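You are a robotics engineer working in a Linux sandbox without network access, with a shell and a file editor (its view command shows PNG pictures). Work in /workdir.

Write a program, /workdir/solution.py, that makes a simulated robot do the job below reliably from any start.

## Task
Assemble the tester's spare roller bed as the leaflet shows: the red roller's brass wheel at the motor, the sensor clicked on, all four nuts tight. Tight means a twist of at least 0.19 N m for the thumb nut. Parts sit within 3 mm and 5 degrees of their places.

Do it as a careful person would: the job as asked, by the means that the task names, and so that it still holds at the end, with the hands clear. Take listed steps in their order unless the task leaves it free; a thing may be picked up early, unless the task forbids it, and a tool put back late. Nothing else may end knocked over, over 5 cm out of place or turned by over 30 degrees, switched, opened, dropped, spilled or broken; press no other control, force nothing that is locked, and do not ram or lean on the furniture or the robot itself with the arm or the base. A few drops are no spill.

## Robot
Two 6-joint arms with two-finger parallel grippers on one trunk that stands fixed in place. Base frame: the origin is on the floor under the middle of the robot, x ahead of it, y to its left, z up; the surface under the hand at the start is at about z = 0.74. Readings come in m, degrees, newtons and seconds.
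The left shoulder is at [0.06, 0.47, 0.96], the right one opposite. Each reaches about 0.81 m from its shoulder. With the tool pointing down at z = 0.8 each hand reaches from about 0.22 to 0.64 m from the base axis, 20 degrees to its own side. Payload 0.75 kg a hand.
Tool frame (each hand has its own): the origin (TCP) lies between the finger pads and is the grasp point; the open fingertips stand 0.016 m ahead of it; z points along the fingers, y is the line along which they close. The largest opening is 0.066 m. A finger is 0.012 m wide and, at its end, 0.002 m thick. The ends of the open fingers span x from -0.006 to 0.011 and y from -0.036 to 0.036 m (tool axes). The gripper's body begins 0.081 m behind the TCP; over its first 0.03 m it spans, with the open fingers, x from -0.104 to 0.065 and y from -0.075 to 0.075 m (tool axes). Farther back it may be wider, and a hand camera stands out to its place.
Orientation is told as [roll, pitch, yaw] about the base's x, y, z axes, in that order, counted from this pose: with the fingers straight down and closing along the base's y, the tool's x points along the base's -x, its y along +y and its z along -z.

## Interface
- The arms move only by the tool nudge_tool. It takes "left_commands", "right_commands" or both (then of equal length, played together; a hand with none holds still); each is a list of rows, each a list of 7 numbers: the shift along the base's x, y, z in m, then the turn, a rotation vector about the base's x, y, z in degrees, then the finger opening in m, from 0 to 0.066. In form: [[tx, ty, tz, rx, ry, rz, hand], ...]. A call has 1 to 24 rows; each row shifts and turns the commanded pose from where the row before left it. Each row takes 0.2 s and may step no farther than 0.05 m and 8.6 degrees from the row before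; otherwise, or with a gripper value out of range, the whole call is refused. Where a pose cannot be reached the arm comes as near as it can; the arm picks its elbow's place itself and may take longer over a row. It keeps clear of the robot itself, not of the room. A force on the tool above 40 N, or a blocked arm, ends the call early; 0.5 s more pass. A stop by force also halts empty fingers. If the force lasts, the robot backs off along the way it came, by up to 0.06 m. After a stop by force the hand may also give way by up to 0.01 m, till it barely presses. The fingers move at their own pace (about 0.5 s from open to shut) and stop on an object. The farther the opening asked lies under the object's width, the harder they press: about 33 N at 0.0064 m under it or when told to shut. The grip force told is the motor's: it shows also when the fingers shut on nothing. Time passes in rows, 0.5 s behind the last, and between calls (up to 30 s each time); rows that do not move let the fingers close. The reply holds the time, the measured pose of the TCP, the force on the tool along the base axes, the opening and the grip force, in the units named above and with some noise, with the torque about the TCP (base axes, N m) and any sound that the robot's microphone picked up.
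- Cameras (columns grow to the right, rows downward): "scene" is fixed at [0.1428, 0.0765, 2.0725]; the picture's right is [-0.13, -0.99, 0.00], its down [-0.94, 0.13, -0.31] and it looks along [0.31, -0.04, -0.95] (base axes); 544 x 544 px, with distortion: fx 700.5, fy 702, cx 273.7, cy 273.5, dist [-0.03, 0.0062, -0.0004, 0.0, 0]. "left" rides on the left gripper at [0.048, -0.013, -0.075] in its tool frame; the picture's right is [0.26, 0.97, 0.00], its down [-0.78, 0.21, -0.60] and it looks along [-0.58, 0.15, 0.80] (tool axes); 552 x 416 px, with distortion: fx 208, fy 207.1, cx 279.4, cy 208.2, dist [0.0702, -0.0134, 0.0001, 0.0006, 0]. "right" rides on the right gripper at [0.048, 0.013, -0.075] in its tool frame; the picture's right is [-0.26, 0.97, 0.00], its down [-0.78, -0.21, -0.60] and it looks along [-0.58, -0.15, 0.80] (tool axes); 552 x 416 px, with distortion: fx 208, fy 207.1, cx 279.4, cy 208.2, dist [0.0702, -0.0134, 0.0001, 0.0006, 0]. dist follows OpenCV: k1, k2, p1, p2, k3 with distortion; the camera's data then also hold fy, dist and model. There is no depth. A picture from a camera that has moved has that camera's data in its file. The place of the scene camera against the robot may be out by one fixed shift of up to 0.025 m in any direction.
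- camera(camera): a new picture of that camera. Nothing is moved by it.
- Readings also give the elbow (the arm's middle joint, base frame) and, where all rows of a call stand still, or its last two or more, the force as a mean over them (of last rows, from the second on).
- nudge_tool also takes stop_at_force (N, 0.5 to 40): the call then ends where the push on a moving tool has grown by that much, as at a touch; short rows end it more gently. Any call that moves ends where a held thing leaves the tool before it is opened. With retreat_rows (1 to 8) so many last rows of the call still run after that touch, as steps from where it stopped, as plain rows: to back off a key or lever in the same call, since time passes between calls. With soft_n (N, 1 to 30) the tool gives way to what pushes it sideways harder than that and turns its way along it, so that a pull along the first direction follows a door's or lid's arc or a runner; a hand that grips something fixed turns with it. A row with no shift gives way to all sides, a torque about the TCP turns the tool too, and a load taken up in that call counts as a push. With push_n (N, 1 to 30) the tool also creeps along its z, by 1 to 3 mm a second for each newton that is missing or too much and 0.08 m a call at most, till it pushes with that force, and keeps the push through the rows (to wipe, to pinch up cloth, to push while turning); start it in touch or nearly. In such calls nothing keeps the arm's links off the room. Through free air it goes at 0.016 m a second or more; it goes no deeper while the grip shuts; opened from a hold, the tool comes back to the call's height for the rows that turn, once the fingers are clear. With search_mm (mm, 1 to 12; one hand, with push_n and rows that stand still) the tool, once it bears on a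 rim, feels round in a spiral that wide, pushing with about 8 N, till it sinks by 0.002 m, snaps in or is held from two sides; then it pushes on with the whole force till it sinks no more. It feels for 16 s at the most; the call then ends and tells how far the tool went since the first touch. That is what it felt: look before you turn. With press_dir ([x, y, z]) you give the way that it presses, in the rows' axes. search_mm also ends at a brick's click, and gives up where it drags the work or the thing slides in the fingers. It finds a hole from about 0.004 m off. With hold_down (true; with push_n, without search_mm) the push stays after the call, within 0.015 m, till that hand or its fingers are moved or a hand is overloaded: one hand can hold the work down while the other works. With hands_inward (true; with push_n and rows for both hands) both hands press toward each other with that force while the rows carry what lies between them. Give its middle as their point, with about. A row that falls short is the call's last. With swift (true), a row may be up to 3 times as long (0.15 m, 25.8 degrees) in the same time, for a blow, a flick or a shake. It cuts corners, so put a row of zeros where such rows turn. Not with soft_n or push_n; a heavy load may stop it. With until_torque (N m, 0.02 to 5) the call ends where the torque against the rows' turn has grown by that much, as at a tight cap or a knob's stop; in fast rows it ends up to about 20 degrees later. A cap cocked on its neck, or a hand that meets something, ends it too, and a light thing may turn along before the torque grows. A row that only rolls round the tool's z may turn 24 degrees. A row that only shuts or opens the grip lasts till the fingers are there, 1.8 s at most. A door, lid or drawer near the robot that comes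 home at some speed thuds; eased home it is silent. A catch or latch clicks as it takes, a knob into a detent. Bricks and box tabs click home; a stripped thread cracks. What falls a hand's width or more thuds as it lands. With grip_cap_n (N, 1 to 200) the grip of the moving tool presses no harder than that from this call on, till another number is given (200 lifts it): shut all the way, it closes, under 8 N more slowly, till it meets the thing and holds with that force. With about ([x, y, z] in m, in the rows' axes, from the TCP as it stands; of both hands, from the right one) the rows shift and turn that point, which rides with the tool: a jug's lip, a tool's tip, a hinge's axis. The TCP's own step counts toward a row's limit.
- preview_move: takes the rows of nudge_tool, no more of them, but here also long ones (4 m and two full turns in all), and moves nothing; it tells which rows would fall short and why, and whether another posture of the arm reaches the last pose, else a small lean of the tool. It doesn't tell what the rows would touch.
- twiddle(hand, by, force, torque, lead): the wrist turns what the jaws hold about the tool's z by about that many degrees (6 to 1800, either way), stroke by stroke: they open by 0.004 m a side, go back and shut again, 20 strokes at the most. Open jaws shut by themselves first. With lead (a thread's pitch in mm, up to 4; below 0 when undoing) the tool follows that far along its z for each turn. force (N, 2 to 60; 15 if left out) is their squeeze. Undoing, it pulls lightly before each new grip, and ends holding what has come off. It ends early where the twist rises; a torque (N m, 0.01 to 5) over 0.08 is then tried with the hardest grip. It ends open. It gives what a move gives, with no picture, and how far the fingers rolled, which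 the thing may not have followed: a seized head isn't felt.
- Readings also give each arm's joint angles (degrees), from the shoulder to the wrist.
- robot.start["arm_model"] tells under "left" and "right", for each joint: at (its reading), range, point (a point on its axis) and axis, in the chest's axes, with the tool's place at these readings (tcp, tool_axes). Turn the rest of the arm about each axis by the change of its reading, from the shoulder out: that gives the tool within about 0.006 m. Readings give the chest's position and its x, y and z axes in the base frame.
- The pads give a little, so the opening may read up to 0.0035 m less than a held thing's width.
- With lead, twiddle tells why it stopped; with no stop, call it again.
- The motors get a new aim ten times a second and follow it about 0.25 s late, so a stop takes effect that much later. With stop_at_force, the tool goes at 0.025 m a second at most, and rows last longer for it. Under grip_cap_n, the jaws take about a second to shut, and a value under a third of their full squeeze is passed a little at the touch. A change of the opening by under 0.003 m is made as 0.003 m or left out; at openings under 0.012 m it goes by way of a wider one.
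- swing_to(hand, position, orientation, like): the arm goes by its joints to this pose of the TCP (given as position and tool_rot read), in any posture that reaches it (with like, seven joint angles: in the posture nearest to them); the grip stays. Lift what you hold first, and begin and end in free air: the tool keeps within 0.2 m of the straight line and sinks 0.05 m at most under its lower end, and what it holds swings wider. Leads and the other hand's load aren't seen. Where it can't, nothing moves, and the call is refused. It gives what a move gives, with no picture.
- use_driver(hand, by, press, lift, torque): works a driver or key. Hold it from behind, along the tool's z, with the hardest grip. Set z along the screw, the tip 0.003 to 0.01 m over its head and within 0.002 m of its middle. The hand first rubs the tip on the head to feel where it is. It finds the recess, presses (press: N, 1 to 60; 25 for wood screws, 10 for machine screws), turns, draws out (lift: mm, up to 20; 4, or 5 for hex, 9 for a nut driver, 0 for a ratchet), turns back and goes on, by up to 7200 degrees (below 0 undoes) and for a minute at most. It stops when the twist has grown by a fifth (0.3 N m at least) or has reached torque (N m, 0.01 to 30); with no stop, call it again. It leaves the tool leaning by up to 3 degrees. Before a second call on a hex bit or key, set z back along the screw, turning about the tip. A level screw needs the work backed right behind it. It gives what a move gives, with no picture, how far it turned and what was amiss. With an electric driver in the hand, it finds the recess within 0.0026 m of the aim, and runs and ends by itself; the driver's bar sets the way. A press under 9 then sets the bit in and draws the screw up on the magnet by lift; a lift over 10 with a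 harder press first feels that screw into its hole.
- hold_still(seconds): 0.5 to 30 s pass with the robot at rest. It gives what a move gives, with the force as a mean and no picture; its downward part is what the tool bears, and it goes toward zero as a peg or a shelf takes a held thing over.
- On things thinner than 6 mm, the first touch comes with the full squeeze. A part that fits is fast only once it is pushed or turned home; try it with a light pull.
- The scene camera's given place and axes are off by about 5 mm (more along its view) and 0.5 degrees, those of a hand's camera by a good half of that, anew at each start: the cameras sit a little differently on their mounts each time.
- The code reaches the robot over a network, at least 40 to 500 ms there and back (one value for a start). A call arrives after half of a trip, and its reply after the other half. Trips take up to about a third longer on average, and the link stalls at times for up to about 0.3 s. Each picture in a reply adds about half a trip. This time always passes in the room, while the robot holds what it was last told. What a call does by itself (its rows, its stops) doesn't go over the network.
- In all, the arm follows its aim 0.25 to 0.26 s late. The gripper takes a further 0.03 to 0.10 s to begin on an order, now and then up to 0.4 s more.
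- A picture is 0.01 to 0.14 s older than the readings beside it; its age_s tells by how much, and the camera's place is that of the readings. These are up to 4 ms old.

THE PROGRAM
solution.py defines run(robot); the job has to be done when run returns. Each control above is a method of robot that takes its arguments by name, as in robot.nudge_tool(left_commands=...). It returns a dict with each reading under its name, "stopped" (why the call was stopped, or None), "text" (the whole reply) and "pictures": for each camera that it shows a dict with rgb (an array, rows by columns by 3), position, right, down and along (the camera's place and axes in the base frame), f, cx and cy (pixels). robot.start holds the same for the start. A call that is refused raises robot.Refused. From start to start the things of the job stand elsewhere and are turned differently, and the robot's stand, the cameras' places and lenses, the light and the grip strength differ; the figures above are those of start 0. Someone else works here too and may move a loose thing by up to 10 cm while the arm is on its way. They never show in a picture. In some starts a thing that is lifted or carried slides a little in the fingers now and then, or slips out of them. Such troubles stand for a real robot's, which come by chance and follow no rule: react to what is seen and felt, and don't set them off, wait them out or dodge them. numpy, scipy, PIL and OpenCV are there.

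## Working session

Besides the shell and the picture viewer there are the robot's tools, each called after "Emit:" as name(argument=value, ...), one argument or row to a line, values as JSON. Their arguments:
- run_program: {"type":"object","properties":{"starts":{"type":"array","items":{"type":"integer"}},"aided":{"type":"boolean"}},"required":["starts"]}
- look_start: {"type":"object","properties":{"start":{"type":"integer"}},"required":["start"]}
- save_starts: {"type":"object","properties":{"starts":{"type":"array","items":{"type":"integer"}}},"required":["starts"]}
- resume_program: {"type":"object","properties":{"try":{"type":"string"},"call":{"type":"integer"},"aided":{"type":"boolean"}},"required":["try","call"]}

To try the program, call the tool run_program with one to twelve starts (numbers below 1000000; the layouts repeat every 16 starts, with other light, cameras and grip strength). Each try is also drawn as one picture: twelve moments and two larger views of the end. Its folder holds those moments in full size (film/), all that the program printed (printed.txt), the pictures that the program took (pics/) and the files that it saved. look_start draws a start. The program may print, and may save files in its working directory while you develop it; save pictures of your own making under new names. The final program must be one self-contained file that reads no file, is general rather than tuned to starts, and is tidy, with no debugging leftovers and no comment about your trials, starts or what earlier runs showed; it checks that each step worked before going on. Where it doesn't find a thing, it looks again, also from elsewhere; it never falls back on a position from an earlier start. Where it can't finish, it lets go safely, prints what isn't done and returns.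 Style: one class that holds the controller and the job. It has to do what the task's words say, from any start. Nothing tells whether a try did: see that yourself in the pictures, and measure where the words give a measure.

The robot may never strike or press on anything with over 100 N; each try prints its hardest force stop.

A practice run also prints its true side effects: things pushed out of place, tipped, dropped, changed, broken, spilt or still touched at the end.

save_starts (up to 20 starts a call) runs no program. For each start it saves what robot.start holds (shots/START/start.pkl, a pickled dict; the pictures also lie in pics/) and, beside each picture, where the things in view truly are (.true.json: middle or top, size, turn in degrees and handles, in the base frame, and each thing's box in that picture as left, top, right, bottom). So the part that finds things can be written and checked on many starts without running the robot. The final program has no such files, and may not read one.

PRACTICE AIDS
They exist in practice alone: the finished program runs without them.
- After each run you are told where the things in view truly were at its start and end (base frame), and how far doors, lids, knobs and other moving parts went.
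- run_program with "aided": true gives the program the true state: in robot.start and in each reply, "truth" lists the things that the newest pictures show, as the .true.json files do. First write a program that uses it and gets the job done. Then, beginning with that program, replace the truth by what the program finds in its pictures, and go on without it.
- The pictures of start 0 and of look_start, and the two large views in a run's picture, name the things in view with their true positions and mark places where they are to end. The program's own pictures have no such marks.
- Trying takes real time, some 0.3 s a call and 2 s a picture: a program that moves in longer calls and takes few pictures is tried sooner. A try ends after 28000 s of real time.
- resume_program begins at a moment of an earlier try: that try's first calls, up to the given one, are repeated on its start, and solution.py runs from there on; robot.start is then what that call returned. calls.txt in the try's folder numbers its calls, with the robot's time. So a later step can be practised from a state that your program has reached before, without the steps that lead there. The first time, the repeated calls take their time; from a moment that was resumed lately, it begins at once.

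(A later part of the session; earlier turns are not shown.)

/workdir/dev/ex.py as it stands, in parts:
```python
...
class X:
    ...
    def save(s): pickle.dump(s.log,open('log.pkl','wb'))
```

Emit:
run_program(
  starts=[202,205,206,207,208,209,210,211,212,213,214,217],
)

```text
start 202: the program ran to its end; ended at 3149 s after 1560 calls; force stops 0; side effects: none; picture: runs/047_start202/film.png
truly, at the start (base frame, m): roller bed frame middle [0.576, -0.051, 0.77], turned 17.0 degrees; drive roller middle [0.546, 0.184, 0.759], turned -93.0 degrees; idle roller middle [0.542, 0.28, 0.759], turned -93.0 degrees; idle roller middle [0.54, 0.232, 0.759], turned -93.0 degrees; idle roller middle [0.535, 0.136, 0.759], turned -93.0 degrees; clamp bar middle [0.577, -0.447, 0.758], turned -88.0 degrees; clamp bar middle [0.67, -0.345, 0.757], turned -72.0 degrees; speed sensor middle [0.375, -0.423, 0.752], turned 63.0 degrees; thumb nut middle [0.515, -0.233, 0.751], turned 90.0 degrees; thumb nut middle [0.493, -0.285, 0.751], turned 90.0 degrees; thumb nut middle [0.436, -0.352, 0.747], turned -28.0 degrees; thumb nut middle [0.471, -0.412, 0.751], turned 68.0 degrees; roller tray middle [0.539, 0.207, 0.748], turned -93.0 degrees; clamp tray middle [0.56, -0.335, 0.746], turned -90.0 degrees
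truly, at the end (base frame, m): roller bed frame middle [0.35, -0.014, 0.77], turned -1.0 degrees; drive roller middle [0.283, -0.024, 0.772], turned -1.0 degrees; idle roller middle [0.382, -0.032, 0.772], turned 179.0 degrees; idle roller middle [0.417, -0.033, 0.772], turned 179.0 degrees; idle roller middle [0.317, -0.033, 0.772], turned 179.0 degrees; clamp bar middle [0.352, 0.03, 0.786], turned -1.0 degrees; clamp bar middle [0.349, -0.094, 0.786], turned 179.0 degrees; speed sensor middle [0.35, -0.032, 0.765], turned 179.0 degrees; thumb nut middle [0.253, 0.031, 0.799], turned 179.0 degrees; thumb nut middle [0.251, -0.091, 0.799], turned 164.0 degrees; thumb nut middle [0.447, -0.095, 0.799], turned 16.0 degrees; thumb nut middle [0.449, 0.027, 0.799], turned 28.0 degrees; yellow plug middle [0.245, 0.678, 0.746], turned 0.0 degrees; red plug middle [0.345, 0.683, 0.746], turned 0.0 degrees; playmat middle [0.536, 0.462, 0.76], its own corners [[0.465, 0.556, 0.745], [0.482, 0.379, 0.746], [0.608, 0.367, 0.778], [0.596, 0.556, 0.745]], 29% lying open; mat tray middle [0.535, 0.465, 0.757], turned -90.0 degrees
The roller bed is assembled.

start 205: the program ran to its end; ended at 1709 s after 913 calls; force stops 0; side effects: none; picture: runs/047_start205/film.png
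truly, at the start (base frame, m): roller bed frame middle [0.489, -0.004, 0.77], turned -94.0 degrees; drive roller middle [0.556, 0.26, 0.759], turned -89.0 degrees; idle roller middle [0.546, 0.356, 0.759], turned -89.0 degrees; idle roller middle [0.547, 0.308, 0.759], turned -89.0 degrees; idle roller middle [0.549, 0.212, 0.759], turned -89.0 degrees; clamp bar middle [0.415, -0.436, 0.748], turned 177.0 degrees; clamp bar middle [0.619, -0.367, 0.757], turned -125.0 degrees; speed sensor middle [0.475, -0.385, 0.756], turned -94.0 degrees; thumb nut middle [0.465, -0.183, 0.751], turned 90.0 degrees; thumb nut middle [0.443, -0.235, 0.751], turned 90.0 degrees; thumb nut middle [0.485, -0.323, 0.751], turned 11.0 degrees; thumb nut middle [0.443, -0.339, 0.751], turned 90.0 degrees; clamp tray middle [0.51, -0.285, 0.746], turned -90.0 degrees; roller tray middle [0.548, 0.283, 0.748], turned -89.0 degrees
truly, at the end (base frame, m): roller bed frame middle [0.345, 0.008, 0.77], turned -90.0 degrees; drive roller middle [0.335, 0.074, 0.772], turned -90.0 degrees; idle roller middle [0.327, 0.04, 0.772], turned -90.0 degrees; idle roller middle [0.326, -0.059, 0.772], turned -90.0 degrees; idle roller middle [0.327, -0.026, 0.772], turned -90.0 degrees; clamp bar middle [0.388, 0.008, 0.786], turned -90.0 degrees; clamp bar middle [0.265, 0.007, 0.786], turned -90.0 degrees; speed sensor middle [0.326, 0.008, 0.765], turned -90.0 degrees; thumb nut middle [0.265, 0.106, 0.799], turned 178.0 degrees; thumb nut middle [0.387, 0.105, 0.799], turned 173.0 degrees; thumb nut middle [0.265, -0.09, 0.799], turned 81.0 degrees; thumb nut middle [0.387, -0.091, 0.799], turned 149.0 degrees; playmat middle [0.486, 0.512, 0.76], its own corners [[0.415, 0.606, 0.745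], [0.432, 0.429, 0.746], [0.558, 0.417, 0.778], [0.546, 0.606, 0.745]], 29% lying open; mat tray middle [0.485, 0.515, 0.757], turned -90.0 degrees; red plug middle [0.295, 0.733, 0.746], turned 0.0 degrees; yellow plug middle [0.195, 0.728, 0.746], turned 0.0 degrees
The roller bed is assembled.

start 206: the program ran to its end; ended at 1332 s after 678 calls; force stops 0; side effects: none; picture: runs/047_start206/film.png
truly, at the start (base frame, m): roller bed frame middle [0.459, -0.05, 0.77], turned -7.0 degrees; drive roller middle [0.55, 0.204, 0.759], turned -80.0 degrees; idle roller middle [0.525, 0.297, 0.759], turned -80.0 degrees; idle roller middle [0.534, 0.25, 0.759], turned -80.0 degrees; idle roller middle [0.55, 0.156, 0.759], turned -80.0 degrees; clamp bar middle [0.527, -0.367, 0.758], turned 79.0 degrees; clamp bar middle [0.606, -0.388, 0.758], turned 78.0 degrees; speed sensor middle [0.455, -0.435, 0.756], turned -90.0 degrees; thumb nut middle [0.465, -0.233, 0.751], turned 90.0 degrees; thumb nut middle [0.443, -0.285, 0.751], turned 90.0 degrees; thumb nut middle [0.428, -0.328, 0.751], turned 90.0 degrees; thumb nut middle [0.386, -0.398, 0.747], turned 30.0 degrees; clamp tray middle [0.51, -0.335, 0.746], turned -90.0 degrees; roller tray middle [0.538, 0.225, 0.748], turned -80.0 degrees
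truly, at the end (base frame, m): roller bed frame middle [0.357, 0.0, 0.77], turned -4.0 degrees; drive roller middle [0.29, -0.006, 0.772], turned -4.0 degrees; idle roller middle [0.323, -0.016, 0.772], turned 176.0 degrees; idle roller middle [0.422, -0.024, 0.772], turned 176.0 degrees; idle roller middle [0.389, -0.022, 0.772], turned 176.0 degrees; clamp bar middle [0.359, 0.043, 0.786], turned -4.0 degrees; clamp bar middle [0.351, -0.08, 0.786], turned -4.0 degrees; speed sensor middle [0.356, -0.018, 0.765], turned 177.0 degrees; thumb nut middle [0.449, -0.086, 0.799], turned 149.0 degrees; thumb nut middle [0.262, 0.049, 0.799], turned 171.0 degrees; thumb nut middle [0.458, 0.036, 0.799], turned -154.0 degrees; thumb nut middle [0.254, -0.073, 0.799], turned 135.0 degrees; playmat middle [0.486, 0.462, 0.76], its own corners [[0.415, 0.556, 0.745], [0.433, 0.378, 0.746], [0.558, 0.367, 0.778], [0.546, 0.556, 0.745]], 29% lying open; mat tray middle [0.485, 0.465, 0.757], turned -90.0 degrees; red plug middle [0.295, 0.682, 0.746], turned 0.0 degrees; yellow plug middle [0.195, 0.677, 0.746], turned 0.0 degrees
The roller bed is assembled.

start 207: the program ran to its end; ended at 952 s after 469 calls; force stops 0; side effects: none; picture: runs/047_start207/film.png
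truly, at the start (base frame, m): roller bed frame middle [0.466, -0.052, 0.77], turned 86.0 degrees; drive roller middle [0.569, 0.203, 0.759], turned -98.0 degrees; idle roller middle [0.575, 0.299, 0.759], turned -98.0 degrees; idle roller middle [0.568, 0.251, 0.759], turned -98.0 degrees; idle roller middle [0.555, 0.156, 0.759], turned -98.0 degrees; clamp bar middle [0.58, -0.335, 0.758], turned -90.0 degrees; clamp bar middle [0.675, -0.229, 0.748], turned -92.0 degrees; speed sensor middle [0.525, -0.441, 0.756], turned 116.0 degrees; thumb nut middle [0.515, -0.233, 0.751], turned 90.0 degrees; thumb nut middle [0.493, -0.285, 0.751], turned 90.0 degrees; thumb nut middle [0.539, -0.323, 0.751], turned -146.0 degrees; thumb nut middle [0.357, -0.366, 0.747], turned 138.0 degrees; roller tray middle [0.565, 0.226, 0.748], turned -98.0 degrees; clamp tray middle [0.56, -0.335, 0.746], turned -90.0 degrees
truly, at the end (base frame, m): roller bed frame middle [0.308, -0.004, 0.77], turned 90.0 degrees; drive roller middle [0.321, -0.071, 0.772], turned 90.0 degrees; idle roller middle [0.327, 0.063, 0.772], turned -90.0 degrees; idle roller middle [0.326, 0.029, 0.772], turned -90.0 degrees; idle roller middle [0.326, -0.036, 0.772], turned -90.0 degrees; clamp bar middle [0.265, -0.005, 0.786], turned -90.0 degrees; clamp bar middle [0.699, -0.227, 0.748], turned -90.0 degrees; speed sensor middle [0.327, -0.004, 0.765], turned -91.0 degrees; thumb nut middle [0.515, -0.233, 0.751], turned 90.0 degrees; thumb nut middle [0.493, -0.285, 0.751], turned 90.0 degrees; thumb nut middle [0.539, -0.323, 0.751], turned -146.0 degrees; thumb nut middle [0.357, -0.366, 0.747], turned 138.0 degrees; playmat middle [0.536, 0.462, 0.76], its own corners [[0.465, 0.556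, 0.745], [0.482, 0.379, 0.746], [0.608, 0.367, 0.778], [0.596, 0.556, 0.745]], 29% lying open; mat tray middle [0.535, 0.465, 0.757], turned -90.0 degrees; clamp tray middle [0.56, -0.335, 0.746], turned -90.0 degrees
Stopped: the clamp bar is out of reach. Not done: clamp bar, thumb nut, thumb nut, thumb nut, thumb nut

start 208: the program ran to its end; ended at 1272 s after 703 calls; force stops 0; side effects: none; picture: runs/047_start208/film.png
truly, at the start (base frame, m): roller bed frame middle [0.536, 0.032, 0.77], turned -90.0 degrees; drive roller middle [0.612, 0.284, 0.759], turned -83.0 degrees; idle roller middle [0.593, 0.379, 0.759], turned -83.0 degrees; idle roller middle [0.599, 0.331, 0.759], turned -83.0 degrees; idle roller middle [0.61, 0.236, 0.759], turned -83.0 degrees; clamp bar middle [0.58, -0.235, 0.758], turned -90.0 degrees; clamp bar middle [0.661, -0.219, 0.758], turned 108.0 degrees; speed sensor middle [0.479, -0.35, 0.756], turned -95.0 degrees; thumb nut middle [0.515, -0.133, 0.751], turned 90.0 degrees; thumb nut middle [0.493, -0.185, 0.751], turned 90.0 degrees; thumb nut middle [0.437, -0.257, 0.747], turned -140.0 degrees; thumb nut middle [0.493, -0.289, 0.751], turned 90.0 degrees; clamp tray middle [0.56, -0.235, 0.746], turned -90.0 degrees
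truly, at the end (base frame, m): roller bed frame middle [0.342, 0.023, 0.77], turned -90.0 degrees; drive roller middle [0.331, 0.09, 0.772], turned -90.0 degrees; idle roller middle [0.324, -0.044, 0.772], turned 90.0 degrees; idle roller middle [0.325, -0.01, 0.772], turned -90.0 degrees; idle roller middle [0.324, 0.056, 0.772], turned -90.0 degrees; clamp bar middle [0.385, 0.024, 0.786], turned -90.0 degrees; clamp bar middle [0.262, 0.023, 0.786], turned 90.0 degrees; speed sensor middle [0.323, 0.023, 0.765], turned -90.0 degrees; thumb nut middle [0.385, -0.075, 0.799], turned 152.0 degrees; thumb nut middle [0.263, -0.075, 0.799], turned 163.0 degrees; thumb nut middle [0.262, 0.121, 0.799], turned -46.0 degrees; thumb nut middle [0.384, 0.121, 0.799], turned -151.0 degrees; playmat middle [0.536, 0.562, 0.76], its own corners [[0.465, 0.656, 0.745], [0.482, 0.479, 0.746], [0.608, 0.467, 0.778], [0.596, 0.656, 0.745]], 29% lying open; mat tray middle [0.535, 0.565, 0.757], turned -90.0 degrees; yellow plug middle [0.245, 0.778, 0.746], turned 0.0 degrees; red plug middle [0.345, 0.783, 0.746], turned 0.0 degrees
The roller bed is assembled.

start 209: the program ran to its end; ended at 1505 s after 763 calls; force stops 0; side effects: none; picture: runs/047_start209/film.png
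truly, at the start (base frame, m): roller bed frame middle [0.515, -0.01, 0.77], turned -171.0 degrees; drive roller middle [0.529, 0.25, 0.759], turned -77.0 degrees; idle roller middle [0.5, 0.342, 0.759], turned -77.0 degrees; idle roller middle [0.511, 0.295, 0.759], turned -77.0 degrees; idle roller middle [0.533, 0.202, 0.759], turned -77.0 degrees; clamp bar middle [0.53, -0.285, 0.758], turned -90.0 degrees; clamp bar middle [0.58, -0.285, 0.758], turned -90.0 degrees; speed sensor middle [0.455, -0.385, 0.756], turned -90.0 degrees; thumb nut middle [0.465, -0.183, 0.751], turned 90.0 degrees; thumb nut middle [0.443, -0.235, 0.751], turned 90.0 degrees; thumb nut middle [0.465, -0.287, 0.751], turned 90.0 degrees; thumb nut middle [0.392, -0.339, 0.747], turned 19.0 degrees; clamp tray middle [0.51, -0.285, 0.746], turned -90.0 degrees; roller tray middle [0.517, 0.271, 0.748], turned -77.0 degrees; roller bed leaflet middle [0.793, -0.106, 0.873], turned -92.0 degrees
truly, at the end (base frame, m): roller bed frame middle [0.363, -0.027, 0.77], turned -180.0 degrees; drive roller middle [0.43, -0.016, 0.772], turned -180.0 degrees; idle roller middle [0.331, -0.008, 0.772], turned -180.0 degrees; idle roller middle [0.297, -0.009, 0.772], turned -180.0 degrees; idle roller middle [0.396, -0.009, 0.772], turned -180.0 degrees; clamp bar middle [0.363, -0.07, 0.786], turned -180.0 degrees; clamp bar middle [0.364, 0.054, 0.786], turned -180.0 degrees; speed sensor middle [0.363, -0.008, 0.765], turned 0.0 degrees; thumb nut middle [0.265, -0.069, 0.799], turned 145.0 degrees; thumb nut middle [0.265, 0.053, 0.799], turned 176.0 degrees; thumb nut middle [0.461, 0.053, 0.799], turned 112.0 degrees; thumb nut middle [0.461, -0.069, 0.799], turned 104.0 degrees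; playmat middle [0.486, 0.512, 0.76], its own corners [[0.415, 0.606, 0.745], [0.433, 0.428, 0.746], [0.558, 0.417, 0.778], [0.546, 0.606, 0.745]], 29% lying open; mat tray middle [0.485, 0.515, 0.757], turned -90.0 degrees; red plug middle [0.295, 0.732, 0.746], turned 0.0 degrees; yellow plug middle [0.195, 0.727, 0.746], turned 0.0 degrees
The roller bed is assembled.

start 210: the program ran to its end; ended at 1268 s after 650 calls; force stops 0; side effects: none; picture: runs/047_start210/film.png
truly, at the start (base frame, m): roller bed frame middle [0.43, 0.048, 0.77], turned -103.0 degrees; drive roller middle [0.549, 0.302, 0.759], turned -82.0 degrees; idle roller middle [0.528, 0.396, 0.759], turned -82.0 degrees; idle roller middle [0.535, 0.349, 0.759], turned -82.0 degrees; idle roller middle [0.548, 0.254, 0.759], turned -82.0 degrees; clamp bar middle [0.53, -0.235, 0.758], turned -90.0 degrees; clamp bar middle [0.58, -0.235, 0.758], turned -90.0 degrees; speed sensor middle [0.455, -0.335, 0.756], turned -90.0 degrees; thumb nut middle [0.465, -0.133, 0.751], turned 90.0 degrees; thumb nut middle [0.443, -0.185, 0.751], turned 90.0 degrees; thumb nut middle [0.467, -0.268, 0.751], turned 48.0 degrees; thumb nut middle [0.303, -0.337, 0.747], turned -54.0 degrees; clamp tray middle [0.51, -0.235, 0.746], turned -90.0 degrees; roller tray middle [0.538, 0.324, 0.748], turned -82.0 degrees
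truly, at the end (base frame, m): roller bed frame middle [0.346, 0.026, 0.77], turned -89.0 degrees; drive roller middle [0.336, 0.093, 0.772], turned -89.0 degrees; idle roller middle [0.329, -0.007, 0.772], turned -89.0 degrees; idle roller middle [0.327, 0.059, 0.772], turned -89.0 degrees; idle roller middle [0.329, -0.041, 0.772], turned -89.0 degrees; clamp bar middle [0.389, 0.027, 0.786], turned -89.0 degrees; clamp bar middle [0.265, 0.025, 0.786], turned -89.0 degrees; speed sensor middle [0.327, 0.026, 0.765], turned -89.0 degrees; thumb nut middle [0.267, -0.073, 0.799], turned 161.0 degrees; thumb nut middle [0.389, -0.071, 0.799], turned 151.0 degrees; thumb nut middle [0.387, 0.125, 0.799], turned 80.0 degrees; thumb nut middle [0.265, 0.123, 0.799], turned -35.0 degrees; playmat middle [0.486, 0.562, 0.76], its own corners [[0.415, 0.656, 0.745], [0.433, 0.478, 0.746], [0.558, 0.467, 0.778], [0.546, 0.656, 0.745]], 29% lying open; mat tray middle [0.485, 0.565, 0.757], turned -90.0 degrees; roller tray middle [0.538, 0.324, 0.748], turned -82.0 degrees; red plug middle [0.295, 0.782, 0.746], turned 0.0 degrees
The roller bed is assembled.

start 211: the program ran to its end; ended at 1309 s after 696 calls; force stops 0; side effects: none; picture: runs/047_start211/film.png
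truly, at the start (base frame, m): roller bed frame middle [0.502, 0.001, 0.77], turned -78.0 degrees; drive roller middle [0.564, 0.253, 0.759], turned -96.0 degrees; idle roller middle [0.567, 0.349, 0.759], turned -96.0 degrees; idle roller middle [0.562, 0.301, 0.759], turned -96.0 degrees; idle roller middle [0.551, 0.206, 0.759], turned -96.0 degrees; clamp bar middle [0.58, -0.285, 0.758], turned -90.0 degrees; clamp bar middle [0.659, -0.161, 0.758], turned -98.0 degrees; speed sensor middle [0.505, -0.385, 0.756], turned -90.0 degrees; thumb nut middle [0.515, -0.183, 0.751], turned 90.0 degrees; thumb nut middle [0.493, -0.235, 0.751], turned 90.0 degrees; thumb nut middle [0.335, -0.295, 0.747], turned -155.0 degrees; thumb nut middle [0.437, -0.326, 0.747], turned 3.0 degrees; roller tray middle [0.559, 0.276, 0.748], turned -96.0 degrees; clamp tray middle [0.56, -0.285, 0.746], turned -90.0 degrees
truly, at the end (base frame, m): roller bed frame middle [0.355, -0.004, 0.77], turned -89.0 degrees; drive roller middle [0.345, 0.063, 0.772], turned -90.0 degrees; idle roller middle [0.337, -0.071, 0.772], turned -89.0 degrees; idle roller middle [0.337, -0.037, 0.772], turned -89.0 degrees; idle roller middle [0.338, 0.028, 0.772], turned -89.0 degrees; clamp bar middle [0.398, -0.003, 0.786], turned -89.0 degrees; clamp bar middle [0.276, -0.004, 0.786], turned 90.0 degrees; speed sensor middle [0.337, -0.004, 0.765], turned -89.0 degrees; thumb nut middle [0.399, -0.102, 0.799], turned 149.0 degrees; thumb nut middle [0.277, -0.103, 0.799], turned 159.0 degrees; thumb nut middle [0.275, 0.093, 0.799], turned -49.0 degrees; thumb nut middle [0.397, 0.094, 0.799], turned 113.0 degrees; playmat middle [0.536, 0.512, 0.76], its own corners [[0.465, 0.606,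 0.745], [0.482, 0.429, 0.746], [0.608, 0.417, 0.778], [0.596, 0.606, 0.745]], 29% lying open; mat tray middle [0.535, 0.515, 0.757], turned -90.0 degrees; yellow plug middle [0.245, 0.728, 0.746], turned 0.0 degrees; red plug middle [0.345, 0.733, 0.746], turned 0.0 degrees
The roller bed is assembled.

start 212: the program ran to its end; ended at 1373 s after 685 calls; force stops 0; side effects: none; picture: runs/047_start212/film.png
truly, at the start (base frame, m): roller bed frame middle [0.573, 0.027, 0.77], turned 5.0 degrees; drive roller middle [0.568, 0.295, 0.759], turned -87.0 degrees; idle roller middle [0.556, 0.39, 0.759], turned -87.0 degrees; idle roller middle [0.558, 0.342, 0.759], turned -87.0 degrees; idle roller middle [0.562, 0.247, 0.759], turned -87.0 degrees; clamp bar middle [0.522, -0.264, 0.758], turned -89.0 degrees; clamp bar middle [0.625, -0.26, 0.756], turned -112.0 degrees; speed sensor middle [0.348, -0.315, 0.752], turned -136.0 degrees; thumb nut middle [0.465, -0.133, 0.751], turned 90.0 degrees; thumb nut middle [0.443, -0.185, 0.751], turned 90.0 degrees; thumb nut middle [0.451, -0.226, 0.751], turned 167.0 degrees; thumb nut middle [0.353, -0.232, 0.747], turned -62.0 degrees; clamp tray middle [0.51, -0.235, 0.746], turned -90.0 degrees
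truly, at the end (base frame, m): roller bed frame middle [0.359, 0.017, 0.77], turned 0.0 degrees; drive roller middle [0.292, 0.007, 0.772], turned 0.0 degrees; idle roller middle [0.326, -0.002, 0.772], turned -180.0 degrees; idle roller middle [0.427, -0.002, 0.772], turned -180.0 degrees; idle roller middle [0.393, -0.001, 0.772], turned -180.0 degrees; clamp bar middle [0.36, 0.06, 0.786], turned 0.0 degrees; clamp bar middle [0.359, -0.063, 0.786], turned -180.0 degrees; speed sensor middle [0.359, -0.001, 0.765], turned 1.0 degrees; thumb nut middle [0.457, -0.062, 0.799], turned 149.0 degrees; thumb nut middle [0.457, 0.06, 0.799], turned 167.0 degrees; thumb nut middle [0.261, 0.059, 0.799], turned -138.0 degrees; thumb nut middle [0.261, -0.063, 0.799], turned -4.0 degrees; playmat middle [0.486, 0.562, 0.76], its own corners [[0.415, 0.656, 0.745], [0.433, 0.478, 0.746], [0.558, 0.467, 0.778], [0.546, 0.656, 0.745]], 29% lying open; mat tray middle [0.485, 0.565, 0.757], turned -90.0 degrees; red plug middle [0.295, 0.782, 0.746], turned 0.0 degrees; roller tray middle [0.559, 0.317, 0.748], turned -87.0 degrees
The roller bed is assembled.

start 213: the program ran to its end; ended at 2663 s after 1331 calls; force stops 0; side effects: none; picture: runs/047_start213/film.png
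truly, at the start (base frame, m): roller bed frame middle [0.417, 0.027, 0.77], turned 178.0 degrees; drive roller middle [0.554, 0.239, 0.759], turned -89.0 degrees; idle roller middle [0.545, 0.334, 0.759], turned -89.0 degrees; idle roller middle [0.546, 0.286, 0.759], turned -89.0 degrees; idle roller middle [0.547, 0.19, 0.759], turned -89.0 degrees; clamp bar middle [0.524, -0.264, 0.758], turned 97.0 degrees; clamp bar middle [0.58, -0.285, 0.758], turned -90.0 degrees; speed sensor middle [0.455, -0.385, 0.756], turned -90.0 degrees; thumb nut middle [0.465, -0.183, 0.751], turned 90.0 degrees; thumb nut middle [0.443, -0.235, 0.751], turned 90.0 degrees; thumb nut middle [0.448, -0.332, 0.751], turned -92.0 degrees; thumb nut middle [0.363, -0.344, 0.747], turned -167.0 degrees; clamp tray middle [0.51, -0.285, 0.746], turned -90.0 degrees; roller tray middle [0.546, 0.261, 0.748], turned -89.0 degrees
truly, at the end (base frame, m): roller bed frame middle [0.363, -0.004, 0.77], turned -176.0 degrees; drive roller middle [0.429, 0.011, 0.772], turned -176.0 degrees; idle roller middle [0.295, 0.009, 0.772], turned -176.0 degrees; idle roller middle [0.329, 0.012, 0.772], turned -176.0 degrees; idle roller middle [0.395, 0.018, 0.772], turned -176.0 degrees; clamp bar middle [0.357, 0.076, 0.786], turned -176.0 degrees; clamp bar middle [0.365, -0.047, 0.786], turned -176.0 degrees; speed sensor middle [0.362, 0.015, 0.765], turned 5.0 degrees; thumb nut middle [0.26, 0.069, 0.799], turned 159.0 degrees; thumb nut middle [0.268, -0.053, 0.799], turned 125.0 degrees; thumb nut middle [0.464, -0.04, 0.799], turned -26.0 degrees; thumb nut middle [0.455, 0.082, 0.799], turned -46.0 degrees; playmat middle [0.486, 0.512, 0.76], its own corners [[0.415, 0.606,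 0.745], [0.432, 0.429, 0.746], [0.558, 0.417, 0.778], [0.546, 0.606, 0.745]], 29% lying open; mat tray middle [0.485, 0.515, 0.757], turned -90.0 degrees; red plug middle [0.295, 0.733, 0.746], turned 0.0 degrees; yellow plug middle [0.195, 0.728, 0.746], turned 0.0 degrees
The roller bed is assembled.

start 214: the program ran to its end; ended at 1350 s after 669 calls; force stops 0; side effects: none; picture: runs/047_start214/film.png
truly, at the start (base frame, m): roller bed frame middle [0.552, 0.052, 0.77], turned -81.0 degrees; drive roller middle [0.478, 0.309, 0.759], turned -89.0 degrees; idle roller middle [0.469, 0.405, 0.759], turned -89.0 degrees; idle roller middle [0.47, 0.357, 0.759], turned -89.0 degrees; idle roller middle [0.472, 0.261, 0.759], turned -89.0 degrees; clamp bar middle [0.53, -0.235, 0.758], turned -90.0 degrees; clamp bar middle [0.58, -0.235, 0.758], turned -90.0 degrees; speed sensor middle [0.331, -0.299, 0.752], turned 178.0 degrees; thumb nut middle [0.465, -0.133, 0.751], turned 90.0 degrees; thumb nut middle [0.443, -0.185, 0.751], turned 90.0 degrees; thumb nut middle [0.391, -0.215, 0.747], turned 129.0 degrees; thumb nut middle [0.443, -0.289, 0.751], turned 90.0 degrees; roller tray middle [0.47, 0.332, 0.748], turned -89.0 degrees; clamp tray middle [0.51, -0.235, 0.746], turned -90.0 degrees; playmat middle [0.486, 0.562, 0.76], its own corners [[0.415, 0.656, 0.745], [0.433, 0.478, 0.746], [0.558, 0.467, 0.778], [0.546, 0.656, 0.745]], 29% lying open; mat tray middle [0.485, 0.565, 0.757], turned -90.0 degrees
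truly, at the end (base frame, m): roller bed frame middle [0.345, 0.021, 0.77], turned -90.0 degrees; drive roller middle [0.334, 0.087, 0.772], turned -90.0 degrees; idle roller middle [0.327, -0.046, 0.772], turned -90.0 degrees; idle roller middle [0.328, -0.013, 0.772], turned -90.0 degrees; idle roller middle [0.327, 0.054, 0.772], turned -90.0 degrees; clamp bar middle [0.265, 0.02, 0.786], turned -90.0 degrees; clamp bar middle [0.388, 0.021, 0.786], turned -90.0 degrees; speed sensor middle [0.327, 0.021, 0.765], turned 90.0 degrees; thumb nut middle [0.388, 0.119, 0.799], turned 120.0 degrees; thumb nut middle [0.266, -0.077, 0.799], turned 149.0 degrees; thumb nut middle [0.266, 0.119, 0.799], turned -131.0 degrees; thumb nut middle [0.388, -0.077, 0.799], turned 146.0 degrees; playmat middle [0.486, 0.562, 0.76], its own corners [[0.415, 0.656, 0.745], [0.433, 0.478, 0.746], [0.558, 0.467, 0.778], [0.546, 0.656, 0.745]], 29% lying open; mat tray middle [0.485, 0.565, 0.757], turned -90.0 degrees; roller tray middle [0.47, 0.332, 0.748], turned -89.0 degrees; red plug middle [0.295, 0.782, 0.746], turned 0.0 degrees
The roller bed is assembled.

start 217: the program ran to its end; ended at 1925 s after 869 calls; force stops 2, the hardest at 40 N; side effects: none; picture: runs/047_start217/film.png
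truly, at the start (base frame, m): roller bed frame middle [0.572, -0.105, 0.77], turned -97.0 degrees; drive roller middle [0.522, 0.128, 0.759], turned -93.0 degrees; idle roller middle [0.518, 0.225, 0.759], turned -93.0 degrees; idle roller middle [0.516, 0.177, 0.759], turned -93.0 degrees; idle roller middle [0.512, 0.081, 0.759], turned -93.0 degrees; clamp bar middle [0.58, -0.385, 0.758], turned -90.0 degrees; clamp bar middle [0.654, -0.367, 0.755], turned 90.0 degrees; speed sensor middle [0.38, -0.456, 0.752], turned 153.0 degrees; thumb nut middle [0.515, -0.283, 0.751], turned 90.0 degrees; thumb nut middle [0.493, -0.335, 0.751], turned 90.0 degrees; thumb nut middle [0.437, -0.359, 0.747], turned -6.0 degrees; thumb nut middle [0.518, -0.485, 0.751], turned 159.0 degrees; clamp tray middle [0.56, -0.385, 0.746], turned -90.0 degrees; roller tray middle [0.515, 0.152, 0.748], turned -93.0 degrees
truly, at the end (base frame, m): roller bed frame middle [0.35, -0.08, 0.77], turned -91.0 degrees; drive roller middle [0.341, -0.013, 0.772], turned -91.0 degrees; idle roller middle [0.329, -0.146, 0.772], turned -91.0 degrees; idle roller middle [0.331, -0.046, 0.772], turned -91.0 degrees; idle roller middle [0.329, -0.112, 0.772], turned -91.0 degrees; clamp bar middle [0.393, -0.08, 0.786], turned -91.0 degrees; clamp bar middle [0.27, -0.078, 0.786], turned -91.0 degrees; speed sensor middle [0.331, -0.08, 0.765], turned 89.0 degrees; thumb nut middle [0.273, 0.02, 0.799], turned 131.0 degrees; thumb nut middle [0.395, 0.017, 0.799], turned 168.0 degrees; thumb nut middle [0.268, -0.176, 0.799], turned 76.0 degrees; thumb nut middle [0.39, -0.179, 0.799], turned -72.0 degrees; yellow plug middle [0.245, 0.627, 0.746], turned 0.0 degrees; red plug middle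 [0.345, 0.632, 0.746], turned 0.0 degrees; playmat middle [0.536, 0.412, 0.76], its own corners [[0.465, 0.506, 0.745], [0.483, 0.328, 0.746], [0.608, 0.317, 0.778], [0.596, 0.506, 0.745]], 29% lying open; mat tray middle [0.535, 0.415, 0.757], turned -90.0 degrees
The roller bed is assembled.
```

```bash
cd /workdir; cp solution.py dev/final_047.py; ls runs/047_start202 ; head -5 runs/047_start202/calls.txt | cut -c1-250; for s in 202 213 207 217 205; do echo == $s; awk '{print $0}' runs/047_start$s/calls.txt | grep -c . ; done
```

```text
calls.txt
film
film.png
pics
printed.txt
solution.py
1 0.8 s swing_to
2 0.9 s camera
3 2.3 s swing_to
4 2.3 s camera
5 6.3 s nudge_tool
== 202
1560
== 213
1331
== 207
469
== 217
869
== 205
913
```

```bash
cd /workdir; cat > dev/seq.py <<'EOF'
import sys,glob,os,itertools
run='/workdir/runs/'+sys.argv[1]
calls=[l.split() for l in open(run+'/calls.txt')]
pics=sorted((int(os.path.basename(f).split('_')[0]),os.path.basename(f).split('_')[1][0]) for f in glob.glob(run+'/pics/*.png'))
if len(sys.argv)<3: print(pics[:12], len(pics), sum(c[3]=='camera' for c in calls))
cams=iter(pics[3:] if pics[0][0]==0 else pics)
out=[]
for c in calls:
    if c[3]=='camera': n,k=next(cams); out.append(k.upper() if k!='s' else ' [S%d@%s]'%(n,c[0]))
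    else: out.append('.' if c[3]=='nudge_tool' else '~')
s=''.join(out)
import re
print(re.sub(r'\.{3,}',lambda m:str(len(m.group())),s))
EOF
for s in 202 213 207; do echo == $s; python3 dev/seq.py 047_start$s; done
```

```text
== 202
[(0, 'l'), (0, 'r'), (0, 's'), (2, 'l'), (4, 'r'), (8, 's'), (11, 'l'), (13, 'l'), (17, 'l'), (21, 'r'), (24, 'r'), (27, 'r')] 351 348
~L~R.. [S8@7].L.L.L..R.R.R. [S29@22] [S30@23]..L4R26 [S75@58].R.R.R3R..R.R10L.L.L4L..L.L..L4L.L.L.L5L..L.L3L4L.L.L.L3L.L.L6L4L.L.L.L4L.L.L5L4L..R..R.R3R.R.R7R8R4R.R6 [S270@231].R6 [S280@240].R.R.R13 [S301@260]..R.R.R3R..R.R4R4R.R.R.R3R.R.R11R11R6R9R7R6R6R7R9R.R.R3R.R.R12L11L6L5L6L8L6L6L4~~..L13R.R.R4R.R.R9R7R8R6R7R7R6R10R5~~..R14R14R.R.R10 [S676@620].R.R.R11 [S694@638].R.R.R10 [S711@655].R.R.R11 [S729@673].R.R.R12 [S748@692].R.R.R12 [S767@711].R.R.R10 [S784@728]~~ [S787@731] [S788@732].R.R.R12 [S807@751].R.R.R10 [S824@768].R.R.R10 [S841@785].R.R.R12 [S860@804].R.R.R10 [S877@821].R.R.R12 [S896@840].R.R.R10 [S913@857]~~ [S916@860] [S917@861].R.R.R11 [S935@879].R.R.R10 [S952@896].R.R.R11 [S970@914].R.R.R10 [S987@931].R.R.R10 [S1004@948].R.R.R10 [S1021@965].R.R.R10 [S1038@982]~~~L~R [S1045@989].L.L.L3R.R.R. [S1061@1005] [S1062@1006].R.R.R10 [S1079@1023].R.R.R10 [S1096@1040].R.R.R11 [S1114@1058].R.R.R10 [S1131@1075].R.R.R10 [S1148@1092].R.R.R10 [S1165@1109].R.R.R10 [S1182@1126]~~ [S1185@1129] [S1186@1130].R.R.R12 [S1205@1149].R.R.R10 [S1222@1166].R.R.R12 [S1241@1185].R.R.R10 [S1258@1202].R.R.R10 [S1275@1219].R.R.R12 [S1294@1238].R.R.R10 [S1311@1255]~~ [S1314@1258] [S1315@1259].R.R.R10 [S1332@1276].R.R.R10 [S1349@1293].R..R.R13 [S1370@1314].R.R.R12 [S1389@1333].R.R.R10 [S1406@1350].R.R.R12 [S1425@1369].R.R.R11 [S1443@1387]~~~L~R [S1450@1394].L.L.L3R.R.R. [S1466@1410] [S1467@1411].R.R.R10 [S1484@1428].R.R.R10 [S1501@1445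].R~~. [S1507@1451] [S1508@1452] [S1509@1453].R.R.R.R.R4R.R.R12L10L6L5L7L8L8L8~~..L8~~..
== 213
[(0, 'l'), (0, 'r'), (0, 's'), (2, 'l'), (4, 'r'), (10, 's'), (14, 'l'), (16, 'l'), (19, 'l'), (25, 'r'), (27, 'r'), (30, 'r')] 266 263
~L~R3 [S10@8]..L.L.L3R.R.R.. [S34@26].. [S38@29]..L6R19 [S76@59]..R.R.R3R..R.R12L.L.L3L..L.L5L4L.L.L.L3L.L.L..L4L.L.L.L3L.L.L4L4L.L.L.L5L.L.L..L4L..R.R.R5R.R.R6R4R..R.R.R5R..R.R8R4R.R..R.R5R.R.R14L11L6L10L6L6L6L7L4~~3L14L12R.R.R3R.R.R9R7R9R6R8R7R7R12R8~~..R12R14R.R.R3R.R.R11L7L8L6L6L6L6L8L4~~3L10R.R.R3R.~~~~3 [S669@614].. [S672@617]..R..R.R14 [S695@640]..R.R.R11 [S714@659]..R.R.R11 [S733@678]..R.R.R3~~~~3 [S751@696].. [S754@699]..R.R.R13 [S775@720]..R.R.R12 [S795@740]..R.R.R11 [S814@759]..R.R.R12 [S834@779]..R.R.R11 [S853@798]..R.R.R12 [S873@818]..R.R.R11 [S892@837].~~~L~R. [S901@846]..L.L.L3R.R.R.. [S919@864].. [S922@867]..R.R.R11 [S941@886]..R.R.R11 [S960@905]..R.R.R13 [S981@926]..R.R.R12 [S1001@946]..R.R.R11 [S1020@965]..R.R.R11 [S1039@984]..R.R.R12 [S1059@1004].~~. [S1064@1009].. [S1067@1012]3R.R.R13 [S1089@1034]3R.R.R11 [S1109@1054]3R.R.R11 [S1129@1074]3R.R.R13 [S1151@1096]3R.R.R12 [S1172@1117]3R.R.R11 [S1192@1137]3R.R.R13 [S1214@1159].~~. [S1219@1164].. [S1222@1167]..R..R.R12 [S1243@1188]..R.R.R12 [S1263@1208]..R.R.R13 [S1284@1229]..R.R.R5R.R.R13R7R6R6R6R6R6R8R15~~..
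== 207
[(0, 'l'), (0, 'r'), (0, 's'), (2, 'l'), (4, 'r'), (8, 's'), (11, 'l'), (13, 'l'), (17, 'l'), (21, 'r'), (24, 'r'), (27, 'r')] 181 178
~L~R.. [S8@7].L.L.L..R.R.R. [S30@22] [S31@23].L5R20 [S69@52]..R.R.R4R..R.R12L.L.L5L..L.L6L4L..L.L.L5L.L.L3L4L.L.L.L5L.L..L..L4L.L.L.L3L.L.L..L4L..R.R.R3R.R.R5R4R.R10 [S260@221]~~. [S264@225] [S265@226]~~ [S268@229] [S269@230] [S270@231].R~~.~L~R [S280@241].L.L.L3R.R.R. [S297@257] [S298@258] [S299@259].R.R.R~~. [S309@269] [S310@270] [S311@271].R.R.R.R.R.R..L.L.L.L.L..R~~. [S343@301] [S344@302] [S345@303].R.R.R.R.R.R..L.L.L.L.L.L~~.~L~R [S379@336].L.L.L3R.R.R. [S396@352] [S397@353] [S398@354].R.R.R.R.R.R..L.L.L.L.L.L~~. [S428@383] [S429@384] [S430@385].R.R.R.R.R.R..L.L.L..L~~. [S457@411] [S458@412] [S459@413].R.R.R.R.R.R..L.L.L.L.L.L~~.~L~R [S493@446].L.L.L3R.R.R. [S509@462] [S510@463] [S511@464].R~~.
```

```bash
cd /workdir; cat > dev/pv.py <<'EOF'
import sys,glob,os
import numpy as np
from PIL import Image,ImageDraw
run='/workdir/runs/'+sys.argv[1]
fs=sorted(glob.glob(run+'/pics/*.png'),key=lambda f:int(os.path.basename(f).split('_')[0]))
sel=[]
for a in sys.argv[2:]:
    lo,hi=(a.split('-')*2)[:2]
    sel+=[f for f in fs if int(lo)<=int(os.path.basename(f).split('_')[0])<=int(hi) and (os.environ.get('K','') in f)]
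B=os.environ.get('B'); Z=float(os.environ.get('Z',1)); C=int(os.environ.get('C',3)); ims=[]
for f in sel:
    im=Image.open(f).convert('RGB')
    if B: im=im.crop(tuple(map(int,B.split(','))))
    im=im.resize((int(im.width*Z),int(im.height*Z)),Image.BICUBIC); ImageDraw.Draw(im).text((3,3),os.path.basename(f)[:-4],fill=(255,0,0)); ims.append(im)
w=max(i.width for i in ims); h=max(i.height for i in ims); S=Image.new('RGB',(w*C,h*((len(ims)+C-1)//C)))
for i,im in enumerate(ims): S.paste(im,(i%C*w,i//C*h))
S.save('/workdir/pics/a.png')
EOF
K=right B=150,90,430,340 Z=1.4 C=4 python3 dev/pv.py 047_start202 657-730
```

```text
(no output)
```

View /workdir/pics/a.png

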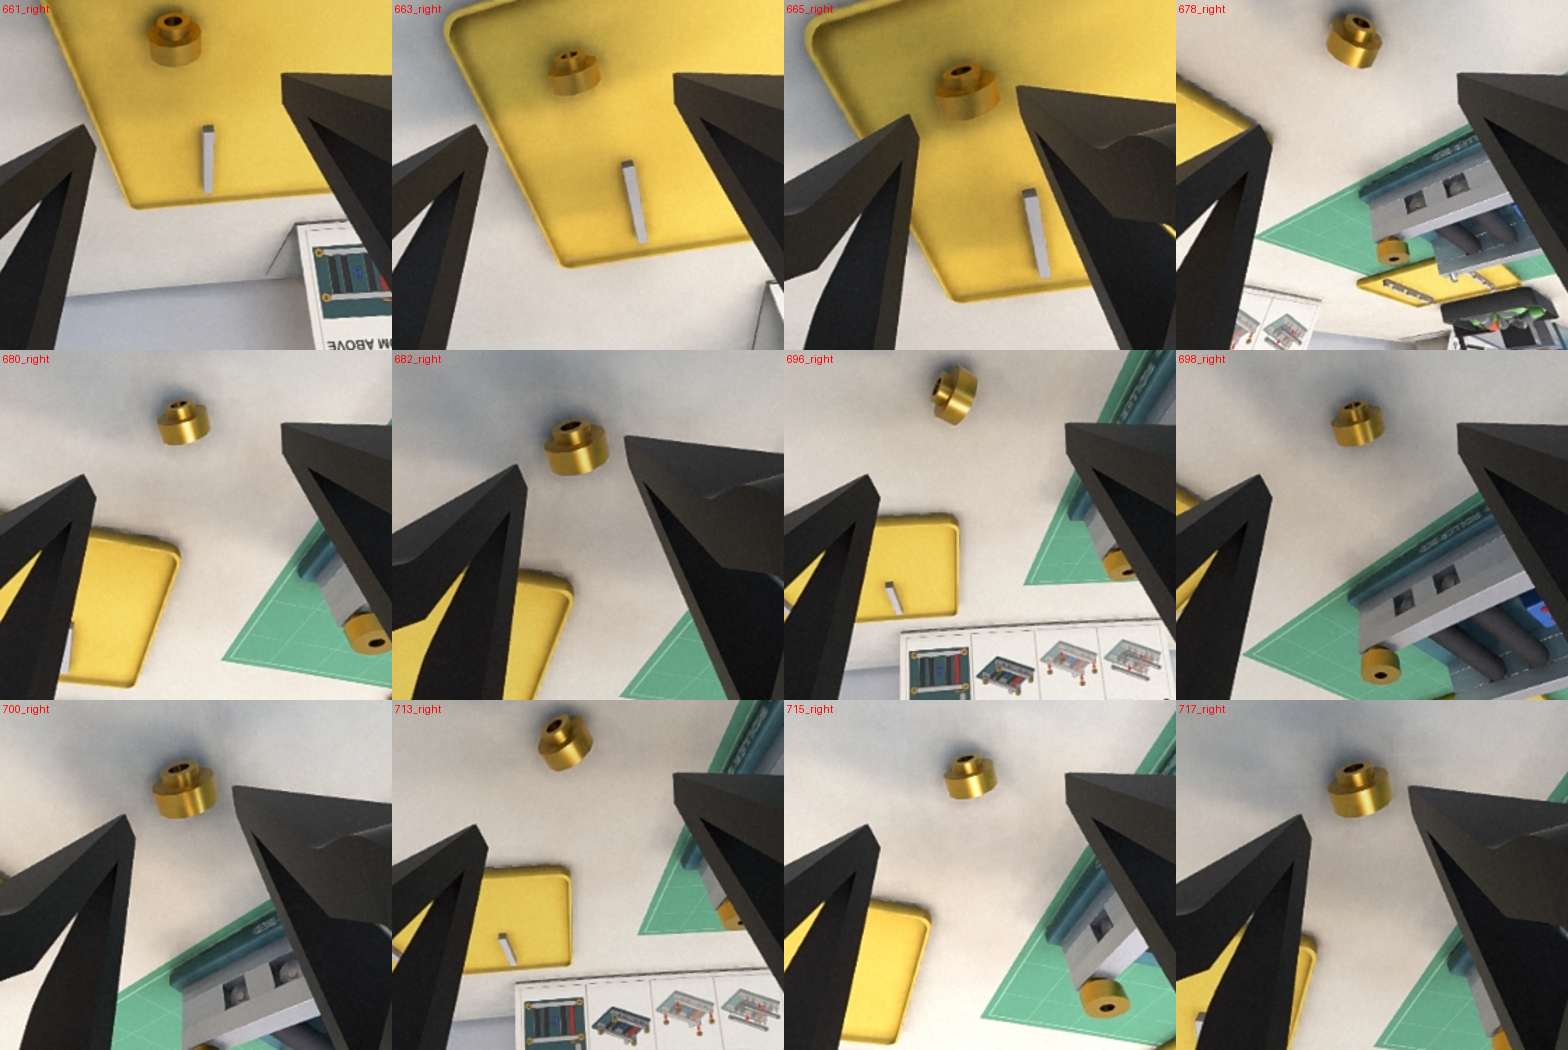

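```bash
cd /workdir; K=scene B=250,130,544,420 Z=1.6 C=3 python3 dev/pv.py 047_start202 30 270 280 301 676 1509; cp pics/a.png pics/b.png; K=right B=130,70,450,340 Z=1.2 C=4 python3 dev/pv.py 047_start213 640-756
```

```text
(no output)
```

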